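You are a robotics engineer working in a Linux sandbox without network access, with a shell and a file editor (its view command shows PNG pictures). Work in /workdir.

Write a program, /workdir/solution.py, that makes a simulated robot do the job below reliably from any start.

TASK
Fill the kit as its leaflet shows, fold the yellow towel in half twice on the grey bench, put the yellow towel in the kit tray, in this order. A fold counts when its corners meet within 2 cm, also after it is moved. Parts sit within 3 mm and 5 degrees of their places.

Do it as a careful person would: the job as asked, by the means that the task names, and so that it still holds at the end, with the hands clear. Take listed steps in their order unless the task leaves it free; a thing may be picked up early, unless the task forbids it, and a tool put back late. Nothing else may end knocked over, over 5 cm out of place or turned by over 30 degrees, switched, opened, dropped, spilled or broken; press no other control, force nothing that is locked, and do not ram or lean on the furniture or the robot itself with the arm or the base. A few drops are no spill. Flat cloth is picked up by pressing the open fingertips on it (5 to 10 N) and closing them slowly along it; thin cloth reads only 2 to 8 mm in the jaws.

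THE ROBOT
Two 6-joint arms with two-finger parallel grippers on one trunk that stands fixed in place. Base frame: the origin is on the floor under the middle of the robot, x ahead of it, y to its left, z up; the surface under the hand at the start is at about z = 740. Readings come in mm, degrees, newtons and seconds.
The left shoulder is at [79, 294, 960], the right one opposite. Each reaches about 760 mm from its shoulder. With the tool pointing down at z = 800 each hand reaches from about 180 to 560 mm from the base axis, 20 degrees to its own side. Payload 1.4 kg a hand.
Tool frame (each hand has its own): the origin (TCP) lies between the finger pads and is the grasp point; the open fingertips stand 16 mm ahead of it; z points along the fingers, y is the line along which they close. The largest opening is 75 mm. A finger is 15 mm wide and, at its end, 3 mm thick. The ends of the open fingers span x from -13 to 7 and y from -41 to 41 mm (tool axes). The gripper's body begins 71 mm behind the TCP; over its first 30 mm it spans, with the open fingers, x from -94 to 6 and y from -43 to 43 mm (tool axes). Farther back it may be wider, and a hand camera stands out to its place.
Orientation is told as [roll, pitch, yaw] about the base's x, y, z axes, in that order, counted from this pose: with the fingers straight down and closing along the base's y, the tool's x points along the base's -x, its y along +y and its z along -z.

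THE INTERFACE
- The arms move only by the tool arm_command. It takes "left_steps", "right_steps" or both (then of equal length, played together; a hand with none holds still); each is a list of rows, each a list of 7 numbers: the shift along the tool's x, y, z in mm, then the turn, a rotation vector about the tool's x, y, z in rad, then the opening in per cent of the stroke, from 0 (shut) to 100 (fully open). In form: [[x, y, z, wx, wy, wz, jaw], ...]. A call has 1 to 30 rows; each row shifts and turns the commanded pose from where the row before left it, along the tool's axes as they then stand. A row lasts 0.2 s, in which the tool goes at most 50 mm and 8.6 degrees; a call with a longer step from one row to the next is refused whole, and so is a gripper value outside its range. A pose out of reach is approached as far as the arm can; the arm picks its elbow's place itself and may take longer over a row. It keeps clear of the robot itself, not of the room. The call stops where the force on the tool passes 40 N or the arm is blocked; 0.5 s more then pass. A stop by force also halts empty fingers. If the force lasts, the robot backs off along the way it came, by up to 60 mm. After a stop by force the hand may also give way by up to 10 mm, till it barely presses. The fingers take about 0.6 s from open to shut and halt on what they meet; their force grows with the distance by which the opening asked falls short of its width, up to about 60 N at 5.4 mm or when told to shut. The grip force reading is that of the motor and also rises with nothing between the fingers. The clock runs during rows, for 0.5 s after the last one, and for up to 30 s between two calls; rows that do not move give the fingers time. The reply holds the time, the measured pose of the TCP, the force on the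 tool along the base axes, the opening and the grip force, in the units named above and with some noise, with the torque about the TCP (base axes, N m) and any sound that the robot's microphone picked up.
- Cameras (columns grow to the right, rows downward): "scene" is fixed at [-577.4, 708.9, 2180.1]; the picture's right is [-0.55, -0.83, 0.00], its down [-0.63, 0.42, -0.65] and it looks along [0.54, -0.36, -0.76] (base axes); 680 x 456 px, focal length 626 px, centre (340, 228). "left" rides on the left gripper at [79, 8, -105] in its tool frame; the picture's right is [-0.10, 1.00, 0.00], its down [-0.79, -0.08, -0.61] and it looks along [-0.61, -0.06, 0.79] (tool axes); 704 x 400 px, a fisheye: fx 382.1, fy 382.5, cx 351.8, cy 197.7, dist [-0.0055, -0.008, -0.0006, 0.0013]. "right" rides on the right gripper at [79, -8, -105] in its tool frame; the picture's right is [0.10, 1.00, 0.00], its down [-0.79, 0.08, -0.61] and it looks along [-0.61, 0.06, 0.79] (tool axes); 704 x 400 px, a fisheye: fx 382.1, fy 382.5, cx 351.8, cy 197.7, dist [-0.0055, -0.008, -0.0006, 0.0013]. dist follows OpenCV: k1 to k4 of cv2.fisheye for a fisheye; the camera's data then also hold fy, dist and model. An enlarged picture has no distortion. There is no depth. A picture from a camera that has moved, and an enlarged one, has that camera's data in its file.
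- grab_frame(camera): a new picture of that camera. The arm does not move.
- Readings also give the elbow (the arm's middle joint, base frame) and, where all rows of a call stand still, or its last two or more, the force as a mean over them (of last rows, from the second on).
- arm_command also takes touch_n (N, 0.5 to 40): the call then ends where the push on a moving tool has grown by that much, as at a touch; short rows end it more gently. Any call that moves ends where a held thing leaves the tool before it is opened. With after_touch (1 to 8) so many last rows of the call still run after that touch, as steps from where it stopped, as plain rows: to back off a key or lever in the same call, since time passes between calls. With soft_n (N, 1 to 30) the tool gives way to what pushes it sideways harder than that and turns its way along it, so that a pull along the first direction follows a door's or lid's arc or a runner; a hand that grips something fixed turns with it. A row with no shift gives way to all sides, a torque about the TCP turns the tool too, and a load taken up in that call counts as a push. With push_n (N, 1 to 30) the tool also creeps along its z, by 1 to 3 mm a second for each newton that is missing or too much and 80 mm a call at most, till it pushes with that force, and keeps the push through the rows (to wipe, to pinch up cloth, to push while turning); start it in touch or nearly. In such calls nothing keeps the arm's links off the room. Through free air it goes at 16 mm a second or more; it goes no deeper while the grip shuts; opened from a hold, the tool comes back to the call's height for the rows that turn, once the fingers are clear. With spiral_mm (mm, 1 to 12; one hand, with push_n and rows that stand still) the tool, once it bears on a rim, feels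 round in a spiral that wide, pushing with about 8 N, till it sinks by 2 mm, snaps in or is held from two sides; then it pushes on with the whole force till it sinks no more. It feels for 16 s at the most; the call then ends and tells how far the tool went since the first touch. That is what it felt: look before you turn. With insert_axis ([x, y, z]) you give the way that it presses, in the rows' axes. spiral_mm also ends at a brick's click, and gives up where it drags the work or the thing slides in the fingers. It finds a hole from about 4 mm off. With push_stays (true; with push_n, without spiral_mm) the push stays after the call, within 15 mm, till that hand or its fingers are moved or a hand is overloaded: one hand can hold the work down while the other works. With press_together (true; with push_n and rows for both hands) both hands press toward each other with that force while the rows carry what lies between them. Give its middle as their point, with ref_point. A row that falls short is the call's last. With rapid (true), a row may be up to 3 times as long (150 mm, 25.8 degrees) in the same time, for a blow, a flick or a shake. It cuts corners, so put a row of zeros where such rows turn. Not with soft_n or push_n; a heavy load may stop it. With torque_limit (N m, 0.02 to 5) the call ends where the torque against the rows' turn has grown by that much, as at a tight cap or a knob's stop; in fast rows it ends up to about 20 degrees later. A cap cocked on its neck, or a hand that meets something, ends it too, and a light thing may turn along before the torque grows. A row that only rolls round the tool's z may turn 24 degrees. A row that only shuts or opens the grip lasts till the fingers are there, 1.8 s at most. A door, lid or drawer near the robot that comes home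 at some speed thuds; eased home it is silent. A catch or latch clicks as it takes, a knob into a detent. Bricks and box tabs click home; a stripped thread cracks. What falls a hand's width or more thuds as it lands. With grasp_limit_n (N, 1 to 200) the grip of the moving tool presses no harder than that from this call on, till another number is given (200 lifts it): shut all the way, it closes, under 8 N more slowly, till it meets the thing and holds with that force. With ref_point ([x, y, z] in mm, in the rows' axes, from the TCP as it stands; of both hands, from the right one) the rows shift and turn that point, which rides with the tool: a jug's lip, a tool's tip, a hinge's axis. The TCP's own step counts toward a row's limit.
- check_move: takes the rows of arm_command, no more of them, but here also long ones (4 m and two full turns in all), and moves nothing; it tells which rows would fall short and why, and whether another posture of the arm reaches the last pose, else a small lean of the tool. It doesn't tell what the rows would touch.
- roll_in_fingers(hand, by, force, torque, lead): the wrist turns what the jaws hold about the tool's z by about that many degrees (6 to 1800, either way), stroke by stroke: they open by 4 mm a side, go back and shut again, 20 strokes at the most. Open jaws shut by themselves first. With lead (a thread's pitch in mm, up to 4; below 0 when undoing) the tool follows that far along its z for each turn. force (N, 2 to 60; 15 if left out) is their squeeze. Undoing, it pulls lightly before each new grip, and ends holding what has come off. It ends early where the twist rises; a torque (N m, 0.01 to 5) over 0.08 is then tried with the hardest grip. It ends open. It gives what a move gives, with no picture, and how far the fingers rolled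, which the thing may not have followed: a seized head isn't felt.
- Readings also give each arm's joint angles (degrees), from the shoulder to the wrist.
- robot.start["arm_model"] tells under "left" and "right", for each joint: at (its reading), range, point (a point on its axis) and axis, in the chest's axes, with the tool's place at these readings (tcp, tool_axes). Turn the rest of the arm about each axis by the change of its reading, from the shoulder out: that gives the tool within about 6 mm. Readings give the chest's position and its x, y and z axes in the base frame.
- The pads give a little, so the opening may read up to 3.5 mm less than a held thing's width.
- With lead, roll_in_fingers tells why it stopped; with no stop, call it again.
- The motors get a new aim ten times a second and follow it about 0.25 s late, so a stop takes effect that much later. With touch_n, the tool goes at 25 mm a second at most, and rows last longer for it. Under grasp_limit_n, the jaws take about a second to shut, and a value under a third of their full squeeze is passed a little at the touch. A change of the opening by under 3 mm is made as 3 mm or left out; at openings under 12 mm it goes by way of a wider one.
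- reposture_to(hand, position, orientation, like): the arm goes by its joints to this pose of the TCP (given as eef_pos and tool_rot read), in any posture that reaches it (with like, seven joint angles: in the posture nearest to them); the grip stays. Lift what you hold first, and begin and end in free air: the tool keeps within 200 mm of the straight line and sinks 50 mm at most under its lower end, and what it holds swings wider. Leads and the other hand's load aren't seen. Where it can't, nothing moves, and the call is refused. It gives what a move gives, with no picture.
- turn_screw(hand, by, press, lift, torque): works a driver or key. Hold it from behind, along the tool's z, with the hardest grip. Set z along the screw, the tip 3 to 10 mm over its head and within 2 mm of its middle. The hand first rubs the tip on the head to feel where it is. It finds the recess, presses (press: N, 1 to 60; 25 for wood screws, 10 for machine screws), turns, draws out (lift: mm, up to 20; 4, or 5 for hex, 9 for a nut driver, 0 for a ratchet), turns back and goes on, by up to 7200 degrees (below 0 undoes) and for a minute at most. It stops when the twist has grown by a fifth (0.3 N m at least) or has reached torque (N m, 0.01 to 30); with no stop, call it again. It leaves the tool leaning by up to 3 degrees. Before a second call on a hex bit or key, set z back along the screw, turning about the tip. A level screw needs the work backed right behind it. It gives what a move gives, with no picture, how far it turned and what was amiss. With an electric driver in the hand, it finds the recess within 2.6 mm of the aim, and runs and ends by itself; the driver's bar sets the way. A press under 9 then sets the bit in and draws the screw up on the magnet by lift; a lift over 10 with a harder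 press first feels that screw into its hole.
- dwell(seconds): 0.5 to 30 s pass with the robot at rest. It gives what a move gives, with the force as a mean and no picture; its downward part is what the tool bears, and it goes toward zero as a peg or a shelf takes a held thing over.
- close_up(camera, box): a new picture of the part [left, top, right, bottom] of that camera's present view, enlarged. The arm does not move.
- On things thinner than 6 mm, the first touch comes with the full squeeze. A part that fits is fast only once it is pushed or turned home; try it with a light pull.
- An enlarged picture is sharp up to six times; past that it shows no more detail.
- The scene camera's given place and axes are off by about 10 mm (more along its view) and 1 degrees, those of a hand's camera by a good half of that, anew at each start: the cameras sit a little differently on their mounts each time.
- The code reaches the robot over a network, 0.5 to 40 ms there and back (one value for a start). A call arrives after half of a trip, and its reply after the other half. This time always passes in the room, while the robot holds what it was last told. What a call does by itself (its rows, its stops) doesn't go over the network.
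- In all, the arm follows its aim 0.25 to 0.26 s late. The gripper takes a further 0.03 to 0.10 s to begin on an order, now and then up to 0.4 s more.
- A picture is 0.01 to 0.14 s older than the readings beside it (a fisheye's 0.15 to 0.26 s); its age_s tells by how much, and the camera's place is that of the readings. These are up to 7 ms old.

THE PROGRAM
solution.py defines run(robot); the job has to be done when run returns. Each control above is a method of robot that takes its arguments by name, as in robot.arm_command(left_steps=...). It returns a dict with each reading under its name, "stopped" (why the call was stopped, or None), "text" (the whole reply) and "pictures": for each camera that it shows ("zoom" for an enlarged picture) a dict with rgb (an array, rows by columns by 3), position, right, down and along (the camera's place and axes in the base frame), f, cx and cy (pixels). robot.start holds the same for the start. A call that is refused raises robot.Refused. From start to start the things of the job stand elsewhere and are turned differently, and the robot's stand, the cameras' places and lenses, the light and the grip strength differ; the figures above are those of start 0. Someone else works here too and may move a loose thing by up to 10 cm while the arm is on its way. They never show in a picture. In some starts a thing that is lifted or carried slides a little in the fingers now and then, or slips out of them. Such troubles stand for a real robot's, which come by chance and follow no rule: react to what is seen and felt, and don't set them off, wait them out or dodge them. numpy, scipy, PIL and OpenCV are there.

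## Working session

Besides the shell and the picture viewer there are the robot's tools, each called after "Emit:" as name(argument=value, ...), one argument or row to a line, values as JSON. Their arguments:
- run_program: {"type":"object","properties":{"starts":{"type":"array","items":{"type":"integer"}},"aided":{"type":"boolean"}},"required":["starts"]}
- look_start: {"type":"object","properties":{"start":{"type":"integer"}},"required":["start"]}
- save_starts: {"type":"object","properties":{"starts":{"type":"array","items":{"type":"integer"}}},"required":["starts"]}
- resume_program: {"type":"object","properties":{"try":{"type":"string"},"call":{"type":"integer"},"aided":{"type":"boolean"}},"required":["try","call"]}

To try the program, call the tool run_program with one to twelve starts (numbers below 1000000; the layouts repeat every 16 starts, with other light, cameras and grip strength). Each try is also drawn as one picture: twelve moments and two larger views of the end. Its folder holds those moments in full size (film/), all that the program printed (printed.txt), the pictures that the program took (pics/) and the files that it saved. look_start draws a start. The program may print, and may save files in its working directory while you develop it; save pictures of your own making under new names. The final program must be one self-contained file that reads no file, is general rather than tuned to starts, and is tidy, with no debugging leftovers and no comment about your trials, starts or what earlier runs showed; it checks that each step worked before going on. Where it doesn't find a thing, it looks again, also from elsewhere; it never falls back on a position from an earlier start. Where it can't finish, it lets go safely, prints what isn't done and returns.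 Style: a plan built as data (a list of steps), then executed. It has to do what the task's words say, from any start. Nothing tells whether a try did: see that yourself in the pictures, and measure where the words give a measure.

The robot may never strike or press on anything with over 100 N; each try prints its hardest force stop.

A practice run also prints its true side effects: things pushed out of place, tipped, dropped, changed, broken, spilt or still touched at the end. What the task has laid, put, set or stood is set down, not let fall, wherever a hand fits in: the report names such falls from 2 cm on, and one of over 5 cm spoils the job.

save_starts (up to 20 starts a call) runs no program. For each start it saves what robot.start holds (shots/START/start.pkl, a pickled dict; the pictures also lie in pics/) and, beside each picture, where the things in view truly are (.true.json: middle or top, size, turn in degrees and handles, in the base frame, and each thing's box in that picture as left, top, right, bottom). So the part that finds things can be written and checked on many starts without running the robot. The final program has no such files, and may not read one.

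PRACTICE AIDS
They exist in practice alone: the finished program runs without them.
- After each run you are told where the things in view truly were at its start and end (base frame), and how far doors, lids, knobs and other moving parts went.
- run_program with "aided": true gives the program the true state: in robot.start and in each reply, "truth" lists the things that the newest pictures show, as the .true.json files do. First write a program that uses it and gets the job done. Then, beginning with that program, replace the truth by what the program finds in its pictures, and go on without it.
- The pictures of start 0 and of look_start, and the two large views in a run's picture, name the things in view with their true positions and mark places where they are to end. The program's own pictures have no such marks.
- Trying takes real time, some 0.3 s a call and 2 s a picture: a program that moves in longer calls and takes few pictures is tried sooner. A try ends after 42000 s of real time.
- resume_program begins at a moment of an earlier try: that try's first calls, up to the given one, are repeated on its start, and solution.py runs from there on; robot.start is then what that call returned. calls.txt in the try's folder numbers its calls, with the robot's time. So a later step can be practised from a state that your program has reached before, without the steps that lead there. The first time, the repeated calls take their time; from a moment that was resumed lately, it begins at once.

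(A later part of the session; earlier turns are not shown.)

Emit:
run_program(
  starts=[0,1,3,4,6,7,10,11,12,13,14,15],
  aided=true,
)

```text
start 0: the program ran to its end; ended at 850 s after 373 calls; force stops 0; side effects: none; picture: runs/149_start0/film.png
truly, at the start (base frame, mm): red plum stamp middle [372.0, -189.0, 760.0], turned 6.0 degrees; blue wave stamp middle [398.0, -303.0, 760.0], turned 167.0 degrees; green pine stamp middle [606.0, -168.0, 760.0], turned 37.0 degrees; purple iris stamp middle [316.0, -292.0, 760.0], turned 147.0 degrees; red ink jar middle [464.0, -340.0, 760.0], turned 137.0 degrees; blue ink jar middle [444.0, -231.0, 760.0], turned 59.0 degrees; green ink jar middle [509.0, -223.0, 760.0], turned 87.0 degrees; yellow towel middle [476.0, 320.0, 761.0], its own corners [[503.0, 335.0, 741.0], [512.0, 238.0, 748.0], [498.0, 262.0, 789.0], [377.0, 364.0, 741.0]], 28% lying open; grey bench top [585.0, 180.0, 740.0], turned 90.0 degrees; kit tray top [499.0, -5.0, 745.0], turned 90.0 degrees; kit tray middle [445.0, -5.0, 753.0], turned -90.0 degrees
truly, at the end (base frame, mm): red plum stamp middle [317.0, -275.0, 765.0], turned -91.0 degrees; blue wave stamp middle [316.0, -327.0, 765.0], turned -91.0 degrees; green pine stamp middle [316.0, -379.0, 765.0], turned -91.0 degrees; red ink jar middle [368.0, -290.0, 765.0], turned 42.0 degrees; blue ink jar middle [367.0, -354.0, 765.0], turned -64.0 degrees; green ink jar middle [365.0, -418.0, 765.0], turned 157.0 degrees; yellow towel middle [424.0, -146.0, 749.0], its own corners [[502.0, -83.0, 743.0], [470.0, -63.0, 741.0], [465.0, -69.0, 743.0], [501.0, -87.0, 746.0]], 26% lying open; grey bench top [585.0, 180.0, 740.0], turned 90.0 degrees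; kit tray top [505.0, -356.0, 745.0], turned 89.0 degrees; kit tray middle [451.0, -356.0, 753.0], turned -91.0 degrees; kit leaflet middle [786.0, 47.0, 873.0], turned -83.0 degrees

start 1: the program ran to its end; ended at 1410 s after 575 calls; force stops 0; side effects: none; picture: runs/149_start1/film.png
truly, at the start (base frame, mm): red plum stamp middle [551.0, -199.0, 760.0], turned -67.0 degrees; blue wave stamp middle [334.0, -167.0, 760.0], turned 156.0 degrees; green pine stamp middle [480.0, -362.0, 760.0], turned -59.0 degrees; purple iris stamp middle [310.0, -283.0, 760.0], turned 82.0 degrees; red ink jar middle [302.0, -226.0, 760.0], turned -63.0 degrees; blue ink jar middle [540.0, -277.0, 760.0], turned -150.0 degrees; green ink jar middle [447.0, -282.0, 760.0], turned 86.0 degrees; yellow towel middle [399.0, 375.0, 759.0], its own corners [[425.0, 394.0, 741.0], [435.0, 286.0, 743.0], [425.0, 311.0, 793.0], [273.0, 464.0, 741.0]], 28% lying open; grey bench top [535.0, 180.0, 740.0], turned 90.0 degrees; kit tray top [449.0, -5.0, 745.0], turned 90.0 degrees; kit tray middle [395.0, -5.0, 753.0], turned -90.0 degrees
truly, at the end (base frame, mm): red plum stamp middle [260.0, 72.0, 765.0], turned -90.0 degrees; blue wave stamp middle [260.0, 19.0, 765.0], turned -90.0 degrees; green pine stamp middle [260.0, -33.0, 765.0], turned -90.0 degrees; purple iris stamp middle [260.0, -85.0, 765.0], turned -90.0 degrees; red ink jar middle [311.0, 57.0, 765.0], turned -138.0 degrees; blue ink jar middle [311.0, -7.0, 765.0], turned -44.0 degrees; green ink jar middle [310.0, -70.0, 765.0], turned -169.0 degrees; yellow towel middle [454.0, -24.0, 752.0], its own corners [[528.0, 37.0, 746.0], [535.0, 39.0, 747.0], [507.0, 56.0,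 746.0], [538.0, 27.0, 747.0]], 26% lying open; grey bench top [535.0, 180.0, 740.0], turned 90.0 degrees; kit tray top [451.0, -7.0, 745.0], turned 90.0 degrees

start 3: the program ran to its end; ended at 1454 s after 633 calls; force stops 0; side effects: none; picture: runs/149_start3/film.png
truly, at the start (base frame, mm): red plum stamp middle [469.0, -462.0, 760.0], turned 153.0 degrees; blue wave stamp middle [343.0, -427.0, 760.0], turned -110.0 degrees; green pine stamp middle [434.0, -355.0, 760.0], turned -116.0 degrees; purple iris stamp middle [275.0, -371.0, 760.0], turned -157.0 degrees; red ink jar middle [602.0, -404.0, 760.0], turned 125.0 degrees; blue ink jar middle [350.0, -339.0, 760.0], turned 105.0 degrees; green ink jar middle [608.0, -285.0, 760.0], turned 156.0 degrees; yellow towel middle [365.0, 190.0, 760.0], its own corners [[384.0, 218.0, 741.0], [400.0, 116.0, 745.0], [392.0, 127.0, 783.0], [249.0, 248.0, 741.0]], 27% lying open; grey bench top [535.0, 30.0, 740.0], turned 90.0 degrees; kit tray top [449.0, -155.0, 745.0], turned 90.0 degrees; kit tray middle [395.0, -155.0, 753.0], turned -90.0 degrees
truly, at the end (base frame, mm): red plum stamp middle [257.0, -83.0, 765.0], turned -89.0 degrees; blue wave stamp middle [259.0, -136.0, 765.0], turned -89.0 degrees; green pine stamp middle [260.0, -187.0, 765.0], turned -89.0 degrees; purple iris stamp middle [261.0, -239.0, 765.0], turned -89.0 degrees; red ink jar middle [308.0, -96.0, 765.0], turned -169.0 degrees; blue ink jar middle [311.0, -160.0, 765.0], turned -143.0 degrees; green ink jar middle [313.0, -224.0, 765.0], turned 123.0 degrees; yellow towel middle [456.0, -155.0, 750.0], its own corners [[529.0, -92.0, 746.0], [533.0, -83.0, 749.0], [541.0, -77.0, 751.0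], [537.0, -91.0, 750.0]], 27% lying open; grey bench top [535.0, 30.0, 740.0], turned 90.0 degrees; kit tray top [450.0, -157.0, 745.0], turned 91.0 degrees

start 4: the program ran to its end; ended at 1015 s after 419 calls; force stops 0; side effects: none; picture: runs/149_start4/film.png
truly, at the start (base frame, mm): red plum stamp middle [222.0, -255.0, 760.0], turned -29.0 degrees; blue wave stamp middle [512.0, -288.0, 760.0], turned -136.0 degrees; green pine stamp middle [409.0, -389.0, 760.0], turned -167.0 degrees; purple iris stamp middle [223.0, -311.0, 760.0], turned 173.0 degrees; red ink jar middle [353.0, -318.0, 760.0], turned -147.0 degrees; blue ink jar middle [319.0, -389.0, 760.0], turned -154.0 degrees; green ink jar middle [565.0, -317.0, 760.0], turned -4.0 degrees; yellow towel middle [437.0, 305.0, 761.0], its own corners [[471.0, 307.0, 741.0], [433.0, 221.0, 749.0], [431.0, 230.0, 781.0], [374.0, 445.0, 741.0]], 29% lying open; grey bench top [535.0, 80.0, 740.0], turned 90.0 degrees; kit tray top [449.0, -105.0, 745.0], turned 90.0 degrees; kit tray middle [395.0, -105.0, 753.0], turned -90.0 degrees
truly, at the end (base frame, mm): red plum stamp middle [267.0, -314.0, 765.0], turned -90.0 degrees; blue wave stamp middle [266.0, -366.0, 765.0], turned -90.0 degrees; green pine stamp middle [265.0, -419.0, 765.0], turned -90.0 degrees; purple iris stamp middle [264.0, -472.0, 765.0], turned -91.0 degrees; red ink jar middle [317.0, -330.0, 765.0], turned 167.0 degrees; blue ink jar middle [316.0, -394.0, 765.0], turned -80.0 degrees; green ink jar middle [315.0, -458.0, 765.0], turned 101.0 degrees; yellow towel middle [373.0, 9.0, 750.0], its own corners [[497.0, 106.0, 741.0], [375.0, -154.0, 749.0], [377.0, -158.0, 745.0],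 [476.0, 139.0, 741.0]], 42% lying open; grey bench top [535.0, 80.0, 740.0], turned 90.0 degrees; kit tray top [455.0, -394.0, 745.0], turned 90.0 degrees; kit leaflet middle [738.0, -17.0, 873.0], turned -91.0 degrees; kit tray middle [401.0, -394.0, 753.0], turned -90.0 degrees

start 6: the program ran to its end; ended at 6785 s after 2136 calls; force stops 0; side effects: none; picture: runs/149_start6/film.png
truly, at the start (base frame, mm): red plum stamp middle [323.0, -384.0, 760.0], turned 69.0 degrees; blue wave stamp middle [600.0, -374.0, 760.0], turned -72.0 degrees; green pine stamp middle [373.0, -404.0, 760.0], turned 176.0 degrees; purple iris stamp middle [329.0, -480.0, 760.0], turned 167.0 degrees; red ink jar middle [482.0, -445.0, 760.0], turned 16.0 degrees; blue ink jar middle [387.0, -516.0, 760.0], turned 17.0 degrees; green ink jar middle [554.0, -443.0, 760.0], turned 67.0 degrees; yellow towel middle [415.0, 136.0, 760.0], its own corners [[443.0, 154.0, 741.0], [408.0, 50.0, 752.0], [431.0, 61.0, 792.0], [341.0, 261.0, 741.0]], 26% lying open; grey bench top [585.0, -20.0, 740.0], turned 90.0 degrees; kit tray top [499.0, -205.0, 745.0], turned 90.0 degrees; kit tray middle [445.0, -205.0, 753.0], turned -90.0 degrees
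truly, at the end (base frame, mm): red plum stamp middle [312.0, -324.0, 765.0], turned -90.0 degrees; blue wave stamp middle [312.0, -376.0, 765.0], turned -90.0 degrees; green pine stamp middle [312.0, -428.0, 765.0], turned -90.0 degrees; purple iris stamp middle [311.0, -481.0, 765.0], turned -90.0 degrees; red ink jar middle [363.0, -338.0, 765.0], turned 0.0 degrees; blue ink jar middle [363.0, -403.0, 765.0], turned -13.0 degrees; green ink jar middle [362.0, -467.0, 765.0], turned -173.0 degrees; yellow towel middle [466.0, 55.0, 742.0], its own corners [[598.0, 185.0, 759.0], [591.0, -61.0, 741.0], [305.0, -104.0, 744.0], [301.0, 207.0, 741.0]], 93% lying open; grey bench top [585.0, -20.0, 740.0], turned 90.0 degrees; kit tray top [502.0, -403.0, 745.0], turned 90.0 degrees; kit tray middle [448.0, -403.0, 753.0], turned -90.0 degrees

start 7: the program ran to its end; ended at 1034 s after 450 calls; force stops 0; side effects: none; picture: runs/149_start7/film.png
truly, at the start (base frame, mm): red plum stamp middle [451.0, -370.0, 760.0], turned 154.0 degrees; blue wave stamp middle [568.0, -199.0, 760.0], turned -55.0 degrees; green pine stamp middle [654.0, -255.0, 760.0], turned 27.0 degrees; purple iris stamp middle [410.0, -156.0, 760.0], turned -72.0 degrees; red ink jar middle [733.0, -232.0, 760.0], turned -146.0 degrees; blue ink jar middle [547.0, -281.0, 760.0], turned 126.0 degrees; green ink jar middle [435.0, -262.0, 760.0], turned 105.0 degrees; yellow towel middle [435.0, 380.0, 759.0], its own corners [[459.0, 392.0, 741.0], [424.0, 289.0, 741.0], [448.0, 324.0, 782.0], [360.0, 477.0, 741.0]], 24% lying open; grey bench top [635.0, 180.0, 740.0], turned 90.0 degrees; kit tray top [549.0, -5.0, 745.0], turned 90.0 degrees; kit tray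 middle [495.0, -5.0, 753.0], turned -90.0 degrees
truly, at the end (base frame, mm): red plum stamp middle [363.0, -276.0, 765.0], turned -90.0 degrees; blue wave stamp middle [363.0, -328.0, 765.0], turned -90.0 degrees; purple iris stamp middle [362.0, -433.0, 765.0], turned -91.0 degrees; red ink jar middle [414.0, -290.0, 765.0], turned -146.0 degrees; blue ink jar middle [414.0, -354.0, 765.0], turned -159.0 degrees; green ink jar middle [413.0, -419.0, 765.0], turned 118.0 degrees; yellow towel middle [554.0, -374.0, 751.0], its own corners [[632.0, -301.0, 746.0], [620.0, -300.0, 748.0], [605.0, -295.0, 753.0], [633.0, -305.0, 747.0]], 26% lying open; grey bench top [635.0, 180.0, 740.0], turned 90.0 degrees; kit tray top [552.0, -355.0, 745.0], turned 90.0 degrees; kit tray middle [498.0, -355.0, 753.0], turned -90.0 degrees; kit leaflet middle [834.0, 150.0, 873.0], turned -84.0 degrees

start 10: the program ran to its end; ended at 1207 s after 573 calls; force stops 0; side effects: none; picture: runs/149_start10/film.png
truly, at the start (base frame, mm): red plum stamp middle [310.0, -403.0, 760.0], turned -28.0 degrees; blue wave stamp middle [598.0, -376.0, 760.0], turned -109.0 degrees; green pine stamp middle [544.0, -471.0, 760.0], turned -115.0 degrees; purple iris stamp middle [427.0, -497.0, 760.0], turned 57.0 degrees; red ink jar middle [487.0, -341.0, 760.0], turned 179.0 degrees; blue ink jar middle [467.0, -406.0, 760.0], turned -47.0 degrees; green ink jar middle [683.0, -385.0, 760.0], turned 134.0 degrees; yellow towel middle [446.0, 258.0, 761.0], its own corners [[474.0, 273.0, 741.0], [459.0, 171.0, 755.0], [434.0, 174.0, 765.0], [379.0, 389.0, 741.0]], 27% lying open; grey bench top [585.0, 30.0, 740.0], turned 90.0 degrees; kit tray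 top [499.0, -155.0, 745.0], turned 90.0 degrees; kit tray middle [445.0, -155.0, 753.0], turned -90.0 degrees
truly, at the end (base frame, mm): red plum stamp middle [309.0, -83.0, 765.0], turned -89.0 degrees; blue wave stamp middle [310.0, -135.0, 765.0], turned -89.0 degrees; green pine stamp middle [311.0, -187.0, 765.0], turned -88.0 degrees; purple iris stamp middle [311.0, -240.0, 765.0], turned -88.0 degrees; red ink jar middle [361.0, -97.0, 765.0], turned -53.0 degrees; blue ink jar middle [361.0, -160.0, 765.0], turned -136.0 degrees; green ink jar middle [362.0, -225.0, 765.0], turned 135.0 degrees; yellow towel middle [509.0, -162.0, 749.0], its own corners [[576.0, -99.0, 746.0], [574.0, -85.0, 746.0], [600.0, -86.0, 746.0], [600.0, -100.0, 747.0]], 28% lying open; grey bench top [585.0, 30.0, 740.0], turned 90.0 degrees; kit tray top [500.0, -158.0, 745.0], turned 91.0 degrees

start 11: the program ran to its end; ended at 770 s after 364 calls; force stops 0; side effects: none; picture: runs/149_start11/film.png
truly, at the start (base frame, mm): red plum stamp middle [572.0, -308.0, 760.0], turned -174.0 degrees; blue wave stamp middle [640.0, -223.0, 760.0], turned 39.0 degrees; green pine stamp middle [423.0, -368.0, 760.0], turned 5.0 degrees; purple iris stamp middle [440.0, -276.0, 760.0], turned 77.0 degrees; red ink jar middle [359.0, -236.0, 760.0], turned 89.0 degrees; blue ink jar middle [669.0, -369.0, 760.0], turned 170.0 degrees; green ink jar middle [510.0, -262.0, 760.0], turned -135.0 degrees; yellow towel middle [484.0, 264.0, 761.0], its own corners [[507.0, 295.0, 741.0], [512.0, 177.0, 745.0], [497.0, 196.0, 800.0], [373.0, 349.0, 741.0]], 26% lying open; grey bench top [635.0, 130.0, 740.0], turned 90.0 degrees; kit tray top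 [549.0, -55.0, 745.0], turned 90.0 degrees; kit tray middle [495.0, -55.0, 753.0], turned -90.0 degrees
truly, at the end (base frame, mm): red plum stamp middle [365.0, -317.0, 765.0], turned -90.0 degrees; blue wave stamp middle [365.0, -369.0, 765.0], turned -90.0 degrees; green pine stamp middle [364.0, -421.0, 765.0], turned -90.0 degrees; red ink jar middle [416.0, -332.0, 765.0], turned 44.0 degrees; blue ink jar middle [415.0, -395.0, 765.0], turned 169.0 degrees; yellow towel middle [471.0, -170.0, 748.0], its own corners [[548.0, -140.0, 741.0], [532.0, -81.0, 742.0], [537.0, -77.0, 745.0], [565.0, -140.0, 742.0]], 27% lying open; grey bench top [635.0, 130.0, 740.0], turned 90.0 degrees; kit tray top [554.0, -397.0, 745.0], turned 90.0 degrees; kit tray middle [500.0, -396.0, 753.0], turned -90.0 degrees; kit leaflet middle [816.0, -100.0, 873.0], turned -90.0 degrees

start 12: the program ran to its end; ended at 794 s after 362 calls; force stops 0; side effects: none; picture: runs/149_start12/film.png
truly, at the start (base frame, mm): red plum stamp middle [544.0, -384.0, 760.0], turned -145.0 degrees; blue wave stamp middle [236.0, -366.0, 760.0], turned -152.0 degrees; green pine stamp middle [437.0, -390.0, 760.0], turned 10.0 degrees; purple iris stamp middle [486.0, -334.0, 760.0], turned -20.0 degrees; red ink jar middle [313.0, -261.0, 760.0], turned 162.0 degrees; blue ink jar middle [334.0, -370.0, 760.0], turned -70.0 degrees; green ink jar middle [480.0, -277.0, 760.0], turned 2.0 degrees; yellow towel middle [368.0, 324.0, 759.0], its own corners [[394.0, 341.0, 741.0], [380.0, 239.0, 746.0], [397.0, 271.0, 793.0], [275.0, 432.0, 741.0]], 26% lying open; grey bench top [535.0, 80.0, 740.0], turned 90.0 degrees; kit tray top [449.0, -105.0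, 745.0], turned 90.0 degrees; kit tray middle [395.0, -105.0, 753.0], turned -90.0 degrees
truly, at the end (base frame, mm): red plum stamp middle [262.0, -26.0, 765.0], turned -89.0 degrees; blue wave stamp middle [262.0, -78.0, 765.0], turned -90.0 degrees; green pine stamp middle [262.0, -130.0, 765.0], turned -90.0 degrees; purple iris stamp middle [262.0, -183.0, 765.0], turned -90.0 degrees; red ink jar middle [313.0, -39.0, 765.0], turned 147.0 degrees; blue ink jar middle [312.0, -104.0, 765.0], turned -145.0 degrees; green ink jar middle [313.0, -168.0, 765.0], turned -102.0 degrees; yellow towel middle [458.0, -93.0, 749.0], its own corners [[543.0, -38.0, 746.0], [545.0, -34.0, 748.0], [548.0, -28.0, 750.0], [546.0, -36.0, 751.0]], 26% lying open; grey bench top [535.0, 80.0, 740.0], turned 90.0 degrees; kit tray top [452.0, -103.0, 745.0], turned 90.0 degrees

start 13: the program ran to its end; ended at 1710 s after 659 calls; force stops 0; side effects: none; picture: runs/149_start13/film.png
truly, at the start (base frame, mm): red plum stamp middle [718.0, -157.0, 760.0], turned -113.0 degrees; blue wave stamp middle [350.0, -208.0, 760.0], turned 11.0 degrees; green pine stamp middle [687.0, -241.0, 760.0], turned -31.0 degrees; purple iris stamp middle [463.0, -267.0, 760.0], turned -54.0 degrees; red ink jar middle [565.0, -260.0, 760.0], turned 40.0 degrees; blue ink jar middle [496.0, -368.0, 760.0], turned 31.0 degrees; green ink jar middle [362.0, -284.0, 760.0], turned -12.0 degrees; yellow towel middle [428.0, 282.0, 761.0], its own corners [[457.0, 287.0, 741.0], [433.0, 188.0, 755.0], [425.0, 210.0, 794.0], [332.0, 401.0, 741.0]], 28% lying open; grey bench top [585.0, 130.0, 740.0], turned 90.0 degrees; kit tray top [499.0, -55.0, 745.0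], turned 90.0 degrees; kit tray middle [445.0, -55.0, 753.0], turned -90.0 degrees
truly, at the end (base frame, mm): red plum stamp middle [312.0, 20.0, 765.0], turned -90.0 degrees; blue wave stamp middle [312.0, -32.0, 765.0], turned -90.0 degrees; green pine stamp middle [312.0, -84.0, 765.0], turned -90.0 degrees; purple iris stamp middle [312.0, -136.0, 765.0], turned -90.0 degrees; red ink jar middle [362.0, 6.0, 765.0], turned -52.0 degrees; blue ink jar middle [364.0, -58.0, 765.0], turned -55.0 degrees; green ink jar middle [363.0, -122.0, 765.0], turned -21.0 degrees; yellow towel middle [503.0, -66.0, 751.0], its own corners [[583.0, 10.0, 753.0], [588.0, -13.0, 759.0], [590.0, -10.0, 750.0], [568.0, 2.0, 749.0]], 26% lying open; grey bench top [585.0, 130.0, 740.0], turned 90.0 degrees; kit tray top [502.0, -57.0, 745.0], turned 90.0 degrees

start 14: the program ran to its end; ended at 885 s after 402 calls; force stops 0; side effects: none; picture: runs/149_start14/film.png
truly, at the start (base frame, mm): red plum stamp middle [508.0, -364.0, 760.0], turned 20.0 degrees; blue wave stamp middle [716.0, -202.0, 760.0], turned -113.0 degrees; green pine stamp middle [366.0, -326.0, 760.0], turned -123.0 degrees; purple iris stamp middle [332.0, -246.0, 760.0], turned 19.0 degrees; red ink jar middle [454.0, -298.0, 760.0], turned 61.0 degrees; blue ink jar middle [425.0, -220.0, 760.0], turned 34.0 degrees; green ink jar middle [284.0, -323.0, 760.0], turned 16.0 degrees; yellow towel middle [472.0, 237.0, 761.0], its own corners [[501.0, 253.0, 742.0], [480.0, 156.0, 746.0], [487.0, 171.0, 790.0], [400.0, 325.0, 741.0]], 25% lying open; grey bench top [585.0, 130.0, 740.0], turned 90.0 degrees; kit tray top [499.0, -55.0, 745.0], turned 90.0 degrees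; kit tray middle [445.0, -55.0, 753.0], turned -90.0 degrees
truly, at the end (base frame, mm): red plum stamp middle [317.0, 21.0, 765.0], turned -91.0 degrees; blue wave stamp middle [316.0, -31.0, 765.0], turned -91.0 degrees; green pine stamp middle [315.0, -83.0, 765.0], turned -91.0 degrees; purple iris stamp middle [314.0, -135.0, 765.0], turned -91.0 degrees; red ink jar middle [368.0, 6.0, 765.0], turned 165.0 degrees; blue ink jar middle [367.0, -58.0, 765.0], turned -47.0 degrees; green ink jar middle [365.0, -122.0, 765.0], turned 95.0 degrees; yellow towel middle [500.0, -67.0, 749.0], its own corners [[594.0, -19.0, 746.0], [586.0, -1.0, 753.0], [579.0, 7.0, 750.0], [571.0, -1.0, 763.0]], 27% lying open; grey bench top [585.0, 130.0, 740.0], turned 90.0 degrees; kit tray top [506.0, -61.0, 745.0], turned 89.0 degrees

start 15: the program ran to its end; ended at 794 s after 371 calls; force stops 0; side effects: kit towel is still touched; picture: runs/149_start15/film.png
truly, at the start (base frame, mm): red plum stamp middle [614.0, -334.0, 760.0], turned -79.0 degrees; blue wave stamp middle [350.0, -277.0, 760.0], turned 97.0 degrees; green pine stamp middle [711.0, -236.0, 760.0], turned -129.0 degrees; purple iris stamp middle [368.0, -354.0, 760.0], turned -96.0 degrees; red ink jar middle [537.0, -265.0, 760.0], turned 67.0 degrees; blue ink jar middle [427.0, -309.0, 760.0], turned 27.0 degrees; green ink jar middle [475.0, -469.0, 760.0], turned 50.0 degrees; yellow towel middle [439.0, 262.0, 761.0], its own corners [[463.0, 266.0, 741.0], [458.0, 172.0, 743.0], [462.0, 208.0, 787.0], [337.0, 334.0, 741.0]], 27% lying open; grey bench top [635.0, 80.0, 740.0], turned 90.0 degrees; kit tray top [549.0, -105.0, 745.0], turned 90.0 degrees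; kit tray middle [495.0, -105.0, 753.0], turned -90.0 degrees
truly, at the end (base frame, mm): red plum stamp middle [369.0, -317.0, 765.0], turned -91.0 degrees; blue wave stamp middle [368.0, -369.0, 765.0], turned -91.0 degrees; green pine stamp middle [367.0, -421.0, 765.0], turned -91.0 degrees; purple iris stamp middle [366.0, -475.0, 765.0], turned -91.0 degrees; red ink jar middle [420.0, -333.0, 765.0], turned 111.0 degrees; blue ink jar middle [419.0, -396.0, 765.0], turned -65.0 degrees; green ink jar middle [417.0, -462.0, 765.0], turned 63.0 degrees; yellow towel middle [464.0, -189.0, 747.0], its own corners [[523.0, -113.0, 741.0], [515.0, -104.0, 753.0], [499.0, -97.0, 746.0], [541.0, -121.0, 741.0]], 25% lying open; grey bench top [635.0, 80.0, 740.0], turned 90.0 degrees; kit tray top [557.0, -399.0, 745.0], turned 89.0 degrees; kit tray middle [503.0, -398.0, 753.0], turned -91.0 degrees; kit leaflet middle [852.0, 1.0, 873.0], turned -92.0 degrees
```

```bash
cd /workdir && python3 sm.py ^149; cat src/j_plan.py
```

```text
149_start0 .25 T .46 H217 .86 H226 .82 S302x330/14 <<262:the towel does not lie flat>> .94 H246 .9 S310x335/6 F1@335(157x336/4 e3,16) F2@368(327x154/12 e41) <<371:the towel's corners do not meet>> t1256
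149_start1 .27 T .48 H227 .8 S312x334/14 S314x335/13 <<255:the towel does not lie flat>> .98 x H257 .87 S305x333/12 S309x334/13 S312x335/15 <<325:the towel does not lie flat>> .98 H252 .8 x H258 .83 S312x333/10 <<397:the towel does not lie flat>> .97 H253 .79 H253 .85 S284x319/30 S307x331/5 F1@498(156x337/6 e3,8) F2@529(75x144/11 e41) TRAY@551(155x157/15 e42) t2075
149_start10 .27 T .44 H309 .57 H247 .81 S283x328/40 S293x324/33 S315x337/4 F1@500(159x338/3 e3,7) F2@532(78x160/9 e50) TRAY@554(174x166/11 e31) t1636
149_start11 .28 T .5 H288 .63 x H249 .84 S309x332/9 S313x334/6 F1@326(152x341/11 e9,19) F2@359(97x153/15 e7,17) <<362:the towel's corners do not meet>> t1137
149_start12 .26 T .4 H242 .41 H239 .89 S304x326/9 S310x331/5 F1@290(156x335/5 e3,4) F2@321(101x154/2 e22) TRAY@342(172x159/6 e12) t1177
149_start13 .27 T .34 H198 .39 H218 .68 x H196 .69 H241 .8 S312x332/8 <<352:the towel does not lie flat>> .98 x H242 .81 S255x320/14 S290x330/37 S280x324/31 S276x327/22 <<431:the towel does not lie flat>> .84 H260 .76 S289x333/20 S291x333/16 S304x331/17 S299x328/13 <<504:the towel does not lie flat>> .95 H253 .82 S301x318/19 S309x327/9 F1@585(157x336/4 e2,12) F2@616(92x156/4 e29) TRAY@639(170x156/14 e27) t2717
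149_start14 .24 T .42 H292 .59 H253 .82 S289x337/7 S313x335/4 F1@313(159x339/4 e6,16) F2@345(169x163/9 e43) TRAY@367(170x164/11 e33) t1295
149_start15 .25 T .45 H232 .54 H192 .78 H240 .85 S312x334/6 F1@333(158x336/3 e2,24) F2@364(292x165/17 e49) Ra Ra Ra <<369:the towel's corners do not meet>> Ra t1215
149_start3 .26 T .44 H339 .66 H259 .85 Rb S293x319/14 S307x329/7 <<417:the towel does not lie flat>> .97 H254 .8 x H260 .79 S265x327/18 S303x329/18 S306x332/9 S308x332/4 F1@558(154x335/5 e3,4) F2@590(80x158/4 e18) TRAY@613(171x162/8 e20) t1967
149_start4 .28 T .47 H290 .56 H213 .84 S295x315/9 S295x312/13 S300x310/8 S301x308/7 <<293:the towel does not lie flat>> .89 H240 .73 S243x300/30 S317x310/8 S320x310/10 S326x312/6 F1@396(173x317/11 e16,38) x x <<414:fingers did not catch the cloth>> t1333
149_start6 .25 T .46 H178 .66 H187 .67 H191 .75 H242 .87 S321x309/9 S331x315/10 S326x313/21 S334x316/13 <<346:the towel does not lie flat>> .99 x H238 .76 H240 .78 S295x302/23 S327x311/8 S326x310/10 S324x311/8 <<452:the towel does not lie flat>> .96 x H230 .72 S317x312/32 S304x305/12 S326x315/19 S328x311/9 <<532:the towel does not lie flat>> .96 H233 .84 S325x309/9 <<571:the towel does not lie flat>> .95 H232 .8 S321x307/20 S324x310/13 S329x308/12 S332x313/16 <<651:the towel does not lie flat>> .97 H231 .85 H229 .78 H233 .8 H216 .81 H235 .84 H235 .77 H233 .85 <<828:towel does not lie open yet>> .84 H209 .8 H235 .86 H221 .73 H232 .77 x H220 .69 H227 .73 H225 .66 <<1007:towel does not lie open yet>> .69 H231 .9 H218 .79 H235 .87 H235 .81 H231 .8 x H236 .71 H205 .86 <<1180:towel does not lie open yet>> .87 H215 .75 H225 .75 H220 .69 H239 .77 H234 .76 H238 .85 H236 .78 S282x304/32 S325x307/8 S325x313/12 <<1383:the towel does not lie flat>> .96 H223 .79 H230 .79 H236 .84 H234 .8 H233 .76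 H232 .79 S282x302/33 S320x308/34 S317x313/32 <<1575:the towel does not lie flat>> .91 H232 .8 x H228 .73 S280x323/43 S285x301/27 S312x310/27 S319x303/11 <<1682:the towel does not lie flat>> .93 H235 .82 H235 .77 H214 .83 H225 .75 S273x298/27 S274x304/20 S323x306/26 S316x308/10 <<1828:the towel does not lie flat>> .91 H233 .78 H228 .72 H237 .78 H231 .78 S288x302/28 S301x305/17 S326x312/18 S331x309/14 <<1968:the towel does not lie flat>> .95 H229 .91 H228 .82 S261x299/27 S320x309/39 S323x303/28 S327x311/35 <<2066:the towel does not lie flat>> .93 H224 .76 H222 .86 S290x301/23 S326x310/40 <<2135:the towel does not lie flat>> t11004
149_start7 .23 T .29 T .38 H253 .35 H248 .75 S268x319/49 S241x313/27 S293x330/61 S277x316/59 <<326:the towel does not lie flat>> .77 H250 .82 S304x334/11 F1@390(155x338/3 e4,4) F2@421(68x155/8 e34) TRAY@445(146x156/9 e30) <<449:tray the towel has come unfolded>> t1551


# ---------------------------------------------------------------- the plan

def let_go(work):
    """Lower whatever the hands hold, release it and rise clear."""
    for arm in work.arms:
        arm.forget_command()
    laden = [arm for arm in work.arms if holds(arm)]
    if laden:
        overhang = BENCH[0, 0] + 150 - min(arm.tool[0, 3] for arm in laden)
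        if work.towel is not None and overhang > 0:
            busy = [arm for arm in work.arms if not work.is_parked(arm)]
            work.move({arm: [shifted(arm.tool, [overhang, 0, 10])] for arm in busy or laden}, step=20)
        lowered = {arm: [at_height(arm.tool, min(arm.tool[2, 3], GRIP_HEIGHT - PAD_AHEAD))] for arm in laden}
        work.move(lowered, step=10, touch_n=12)
        work.set_jaws({arm: arm.width + JAW_SPARE if work.towel is None else 60 for arm in laden})
    low = [arm for arm in work.arms if arm.tool[2, 3] < 80]
    if low:
        work.move({arm: [drawn_back(arm.tool), at_height(work.outward(arm, drawn_back(arm.tool), 60 * (len(low) - 1)), 110)]
                   for arm in low}, step=12)


def clear_hands(work):
    for arm in work.arms:
        work.park(arm)


@dataclass(frozen=True)
class Step:
    """One step of the plan. When it fails, the work is taken up again `back` steps before it."""

    task: str
    action: Callable
    arguments: tuple = ()
    back: int = 0
    tries: int = 2


JOB = [
    Step("find the kit tray", find_tray),
    Step("calibrate the left arm", calibrate_arm, ("left",)),
    Step("calibrate the right arm", calibrate_arm, ("right",)),
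    Step("find the leaflet", find_leaflet),
    Step("read the leaflet", read_leaflet, back=1),
    Step("find the kit's parts", find_parts),
    Step("put the ink jars in their pockets", fill_pockets, ("jar",), back=1, tries=3),
    Step("put the stamps in their pockets", fill_pockets, ("stamp",), back=2, tries=3),
    Step("check the kit", check_kit, back=3, tries=3),
    Step("slide the tray aside", make_room),
    Step("spread the towel", spread_towel, tries=8),
    Step("smooth the towel", smooth_towel, back=1, tries=12),
    Step("fold the towel once", fold_once, back=2, tries=5),
    Step("check the first fold", check_fold, back=3, tries=6),
    Step("fold the towel again", fold_again, back=1, tries=5),
    Step("turn the folded towel toward the tray", turn_stack, back=5, tries=5),
    Step("check the second fold", check_stack, back=6, tries=6),
    Step("put the towel in the tray", stow_towel, back=7, tries=6),
    Step("pat the towel's corners flat", pat_towel),
    Step("check the towel in the tray", check_tray, back=9, tries=4),
]
TIDYING = [
    Step("slide the tray back", fetch_tray),
    Step("take the hands clear", clear_hands),
]


def execute(work, plan):
    """Work through the plan; returns the steps that are left undone."""
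    position, failures = 0, Counter()
    while position < len(plan):
        step = plan[position]
        try:
            step.action(work, *step.arguments)
            position += 1
        except (Failure, work.robot.Refused) as trouble:
            print(f"Trouble in the step '{step.task}': {trouble}.")
            let_go(work)
            failures[step] += 1
            if failures[step] == step.tries:
                break
            position -= step.back
    return plan[position:]


def run(robot):
    work = Workplace(robot)
    undone = execute(work, JOB) + execute(work, TIDYING)
    print("Not done: " + "; ".join(step.task for step in undone) if undone else "The job is done.")
```

```bash
cd /workdir && cat src/i_fold.py
```

```text
# ---------------------------------------------------------------- folding the towel

def ahead(work, x, y, yaw=0.0):
    """The frame on the bench that faces as the robot does, so far ahead and to the left of the point between its shoulders."""
    return pose(raised((work.left.shoulder + work.right.shoulder) / 2), yawed(work.facing)) @ pose([x, y, 0], yawed(yaw))


def open_ground(work):
    """How far ahead the middle of the open towel has to lie, to be clear of the bench's edge."""
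    return max(apply(inverse(ahead(work, 0, 0)), raised(BENCH[0]))[0] + 178, 360)


def slide_tray(work, goal):
    """Take the tray by its side wall and slide it to this pose."""
    arm, wall = work.right, np.array([-15, TRAY_WALL / 2 - TRAY_HALF[1], 11])
    work.park(work.left)
    for _ in range(4):
        refind_tray(work, arm)
        distance, angle = gap(work.tray, goal)
        if distance < 12 and angle < 5:
            return
        leans = np.arange(-20, 45, 4)
        grips = tip_pose(wall, hand_axes(0, leans))
        room = np.min([hand_room(work, arm, tray @ grips, 30) for tray in (work.tray, goal)], 0)
        grip = grips[np.argmax(np.minimum(room, 1) - 0.01 * abs(leans))]
        arm.jaw = 30
        work.swing(arm, shifted(work.tray @ grip, 35 * UP))
        work.move({arm: [work.tray @ grip]}, step=10)
        work.set_jaws({arm: 0}, grasp_limit_n=40)
        if arm.width > TRAY_WALL / 3:
            work.move({arm: [goal @ grip]}, step=12, rest=1)
            work.settle({arm: goal @ grip}, 4)
            work.bear_down([arm], 0)
            work.tray = levelled(arm.tool @ inverse(grip))
        work.set_jaws({arm: 30})
        work.move({arm: [shifted(arm.tool, 50 * UP)]}, step=15)
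    raise Failure("the tray would not slide")


def make_room(work):
    """Slide the tray to the right, out of the way of the towel."""
    y = np.clip(ahead(work, 380, -400)[1, 3], BENCH[0, 1] + 0.75 * TRAY_HALF[1], 0)
    slide_tray(work, pose([0, y, 0]))


def trail_out(work):
    """Lift the towel by the corner that stands out most, or failing that anywhere, and trail it out across the bench.

    What only the right hand can reach is just brought over to the left one.
    """
    shape = work.towel
    middle = shape.points.mean(0)
    corners = sorted(shape.corners(), key=lambda corner: corner.doubt - length(corner.tip - middle) / 20 + work.random.uniform())
    spots = [(corner.tip, corner.inward) for corner in corners] + [(tip, heading(middle - tip)) for tip in shape.points[::30]]
    for arm, (tip, inward) in itertools.product(work.arms, spots):
        side = np.sign(wrapped(inward - work.facing))
        tools = plan_pinch(work, [tip + 46 * toward(inward)], [inward], [inward - 90 * side], 40, [arm])
        if tools:
            break
    else:
        raise Failure("the towel cannot be reached")
    log('trail', told(tools), tip, round(inward))
    pinch(work, tools)
    hanger, hang = Hanger(work, tools, inward), 1.28 * TOWEL_SIDE
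    end = ahead(work, 370, -110, 90) if side > 0 else ahead(work, 430, 400, -105)
    hanger.go([at_height(blend(hanger.frame, end @ pose([hang, 0, 0]), 0.4), 180)])
    hanger.lay_out(end, hang, hang + 50)


def hang_out(work, tools, inward):
    """Lift the towel by two spots of its rim, stretch it and lay it down again, toward the robot or away from it."""
    pinch(work, tools)
    hanger, hang = Hanger(work, tools, inward), TOWEL_SIDE - 50
    middle = ahead(work, open_ground(work), 50, 180 * (abs(wrapped(inward - work.facing)) > 90))
    hanger.go([at_height(blend(hanger.frame, middle, share), share * (hang + 70)) for share in (0.35, 1)])
    middle = work.outward(work.left, middle, max(hanger.tighten() / 2 - 150, 0))
    hanger.lay_out(middle @ pose([-105, 0, 0]), hang, hang + 50)


def rim_grips(work):
    """Pinches for both hands on the towel's trailing rim, with the heading from them into the cloth; or None."""
    for ends in work.towel.chords(PINCH_INSET)[:40]:
        inward = heading(ends[1] - ends[0]) + 90
        yaw = work.facing + wrapped(inward - work.facing, 180)
        tools = plan_pinch(work, ends, [inward - 35, inward + 35], [yaw, yaw], 30)
        if tools:
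            log('pair', ends.round().ravel(), round(length(ends[1] - ends[0])), round(inward), told(tools))
            return tools, inward
    return None


def lies_open(work):
    """Whether all four corners of the towel lie out, whatever pleats are left where it was held."""
    first, *trailed, last = work.towel.quadrangle()
    breadth = min(length(trailed[0].tip - trailed[1].tip) - 12, length(first.tip - last.tip))
    return work.towel.share > 0.72 and breadth > TOWEL_SIDE - 42 and not any(map(work.towel.is_dog_eared, trailed))


def spread_towel(work):
    """Lift the towel and lay it out again till it lies open."""
    see_towel(work)
    for _ in range(7):
        grips = work.towel.share > 0.32 and rim_grips(work)
        if grips:
            hang_out(work, *grips)
        else:
            trail_out(work)
        see_towel(work)
        if lies_open(work):
            return
        mark(work)
    raise Failure("the towel does not lie open yet")


def smooth_towel(work):
    """Draw the open towel flat along its diagonals, till its outline is the full rectangle.

    A corner that stays turned in lies under the cloth, where no stroke reaches it.
    """
    strokes = np.zeros(2)
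    while True:
        corners = work.towel.quadrangle()
        tips = np.array([corner.tip for corner in corners])
        slacks = TOWEL_DIAGONAL - length(tips[:2] - tips[2:])
        dog_ears = np.reshape([work.towel.is_dog_eared(corner) for corner in corners], (2, 2)).any(0)
        log('slacks', slacks, dog_ears * 1)
        if slacks.max() < 11 and work.towel.rectangle()[2] < 12 and not dog_ears.any():
            closeups(work)
            return
        if strokes.sum() == 4 or (dog_ears * strokes > (slacks > 20)).any():
            raise Failure("the towel does not lie flat")
        diagonal = np.argmax(slacks + 15 * dog_ears - 5 * strokes)
        smooth(work, tips[diagonal::2], max(slacks[diagonal] + 6, 0), ahead(work, open_ground(work), 50)[:2, 3])
        strokes[diagonal] += 1
        see_towel(work)


def fold_once(work):
    """Lift the towel by its middle line with both hands and lay it down doubled, the crease toward the robot.

    It is laid slantwise, so that both hands have room side by side for the second fold.
    """
    frame, size, _ = work.towel.rectangle()
    width, depth = TOWEL_SIDES if size[1] < TOWEL_SIDE - 2 else TOWEL_SIDES[::-1]
    places, axis = apply(frame, [[(size[0] - depth) / 2, side * (width / 2 - 36), 0] for side in (-1, 1)]), heading(frame[:3, 0])
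    tools = plan_pinch(work, places, [axis] * 2, [(axis - 90, axis + 90)] * 2, 10)
    if tools is None:
        raise Failure("the open towel cannot be reached")
    pinch(work, tools, 50)
    log('F1', told(tools), tips(work, frame), rel(frame))
    full(work, *work.arms)
    work.towel_size = np.array([depth / 2, width])
    hanger = Hanger(work, work.arms, work.facing)
    hanger.widen(8)
    end = ahead(work, open_ground(work) / 2 + 92, 26, -32)
    hanger.double(end, depth / 2 - 20, 225, 12, 40)
    work.set_jaws({arm: 18 for arm in work.arms})
    hanger.go([end @ twist([-35, 0, 35, 0, -40, 0])], 12)
    hanger.withdraw()


def fold_again(work):
    """Lift the doubled towel by its middle line and lay it down doubled again, the crease toward the tray.

    A pinch on top would catch only the upper layer of the open edge. So the left hand first lifts the crease,
    which raises a ridge through both layers, and the right hand takes that ridge without pressing on it.
    """
    (left, right), (frame, (width, depth), _) = work.arms, work.towel.rectangle()
    crease, yaw = frame @ pose([-width / 2, 0, 0]), heading(frame[:3, 0])
    tools, cost = cheapest({left: pinches(work, left, apply(crease, [19, 5, 0]), yaw + 90, yaw),
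                            right: pinches(work, right, apply(crease, [width - 29, 5, 15]), yaw + 90, yaw)})
    log('F2', round(cost), told(tools))
    if cost >= IMPOSSIBLE:
        raise Failure("the doubled towel cannot be reached")
    pinch(work, {left: tip_pose(apply(crease, [16, 5, 0]), hand_axes(yaw, 18))}, 54)
    work.move({left: [shifted(tools[left], 66 * UP)]}, step=8)
    log('tent', tips(work, frame)[0], rel(frame))
    right.jaw = 46
    high, *low = ({right: shifted(tools[right], z * UP + x * crease[:3, 0])} for x, z in ((70, 85), (20, 50), (0, 0)))
    work.reach(right, eased(work, high)[right], 120)
    glide(work, low, 12, 1)
    full(work, right)
    clamp(work, [right])
    if right.width < 3.4 * LAYER:
        full(work, right)
        work.set_jaws({right: 54})
        work.move({left: [shifted(tools[left], 46 * UP)], right: [shifted(tools[right], -10 * UP)]}, 6, 1)
        clamp(work, [right])
    log('ridge', right.width, tips(work, frame), rel(frame))
    full(work, right)
    if not holds(left) or right.width < 3.4 * LAYER:
        raise Failure("the fingers did not catch the cloth")
    work.towel_size = np.array([depth / 2, width])
    hanger = Hanger(work, work.arms, yaw + 90)
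    hanger.widen(3)
    hanger.double(ahead(work, open_ground(work) / 2 + 110, -85, 42), depth / 2 - 32, 225, 10, 48)


def way_in(work, distance, z):
    """Where the right hand holds the folded towel at this distance from its place in the bay.

    The towel is held off its middle and lags in turning, so the hand comes in slantwise and turned beyond square.
    """
    return work.tray @ pose(BAY_MIDDLE + [54 - distance / 3, distance - 52, z], yawed(106))


def turn_stack(work):
    """Turn the folded towel toward the tray and let go of it; the right hand stays open round its crease."""
    (left, right), hanger = work.arms, Hanger(work, [work.right], work.towel_trailing)
    work.set_jaws({left: 18})
    out = shifted(left.aim, hanger.frame[:3, :3] @ [-24, 12, 24])
    away = tip_pose(apply(hanger.frame, [20, 190, 100]), hand_axes(work.towel_trailing - 90, 24))
    glide(work, [{left: tool, right: right.aim} for tool in (out, away)], 12, 0, hanger.frame)
    work.set_jaws({left: 0})
    work.park(left)
    say(work, 'alone')
    end = way_in(work, 228, 8)
    hanger.go([at_height(blend(hanger.frame, end, share), z) for share, z in ((0, 45), (0.5, 45))] + [end], 10, 1)
    work_jaws(work, [right], 20, right.tool[:3, 3] - 100 * UP)
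    work.expect_towel(end @ pose(np.zeros(3), yawed(-20)), [20, -55], [165, 160])
    say(work, 'turned')
    full(work, right)


def check_fold(work):
    """See that the towel's outline is the rectangle that the first fold should have left."""
    see_towel(work, 3.0)
    _, size, stray = work.towel.rectangle()
    closeups(work)
    if abs(size - work.towel_size).max() > 14 or stray > 12:
        raise Failure("the towel's corners do not meet")


def check_stack(work):
    """See that the twice folded towel has straight and square edges where it lies free of the right hand."""
    hand = pose(raised(apply(work.right.tool, FINGERTIP * UP)), yawed(work.towel_trailing))
    see_towel(work, 5.0, beyond=hand @ pose([45, 0, 0]))
    _, size, stray = work.towel.rectangle()
    closeups(work)
    if abs(size - work.towel_size)[1] > 14 or stray > 12:
        raise Failure("the towel's corners do not meet")


def stow_towel(work):
    """Take the folded towel by its crease and draw it over the tray's wall into the bay."""
    arm = work.right
    work.park(work.left)
    clamp(work, [arm], arm.tool[:3, 3] - 100 * UP)
    if not holds(arm):
        raise Failure("the fingers did not catch the folded towel")
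    hanger = Hanger(work, [arm], heading(way_in(work, 0, 0)[:3, 0]))
    hanger.go([way_in(work, *station) for station in ((240, 50), (205, 86), (135, 86), (65, 58), (0, 24))], 12, 1)
    work_jaws(work, hanger.hands, 20, hanger.frame[:3, 3] - 100 * UP)
    hanger.go([hanger.frame @ pose([-x, 0, z]) for x, z in ((40, 20), (65, 58))], 8)
    say(work, 'out')
    work.expect_towel(work.tray @ pose(BAY_MIDDLE, yawed(90)), [-130, -120], [130, 120])


def pat_towel(work):
    """Press the four stacked corners flat."""
    see_towel(work, TRAY_FLOOR + 5, convex=True)
    pat(work, work.towel.quadrangle()[1])


def check_tray(work):
    """See that the towel lies inside the tray's bay, still folded."""
    see_towel(work, TRAY_FLOOR + 5, convex=True)
    _, size, stray = work.towel.rectangle()
    closeups(work)
    if abs(apply(inverse(work.tray), raised(work.towel.points)) - BAY_MIDDLE).max() > TRAY_HALF[1]:
        raise Failure("the towel is not inside the bay")
    if abs(size - work.towel_size).max() > 18 or stray > 18:
        raise Failure("the towel has come unfolded")


def fetch_tray(work):
    """Slide the tray back to where it was found."""
    if gap(work.tray, np.eye(4))[0] > 12:
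        slide_tray(work, np.eye(4))
```

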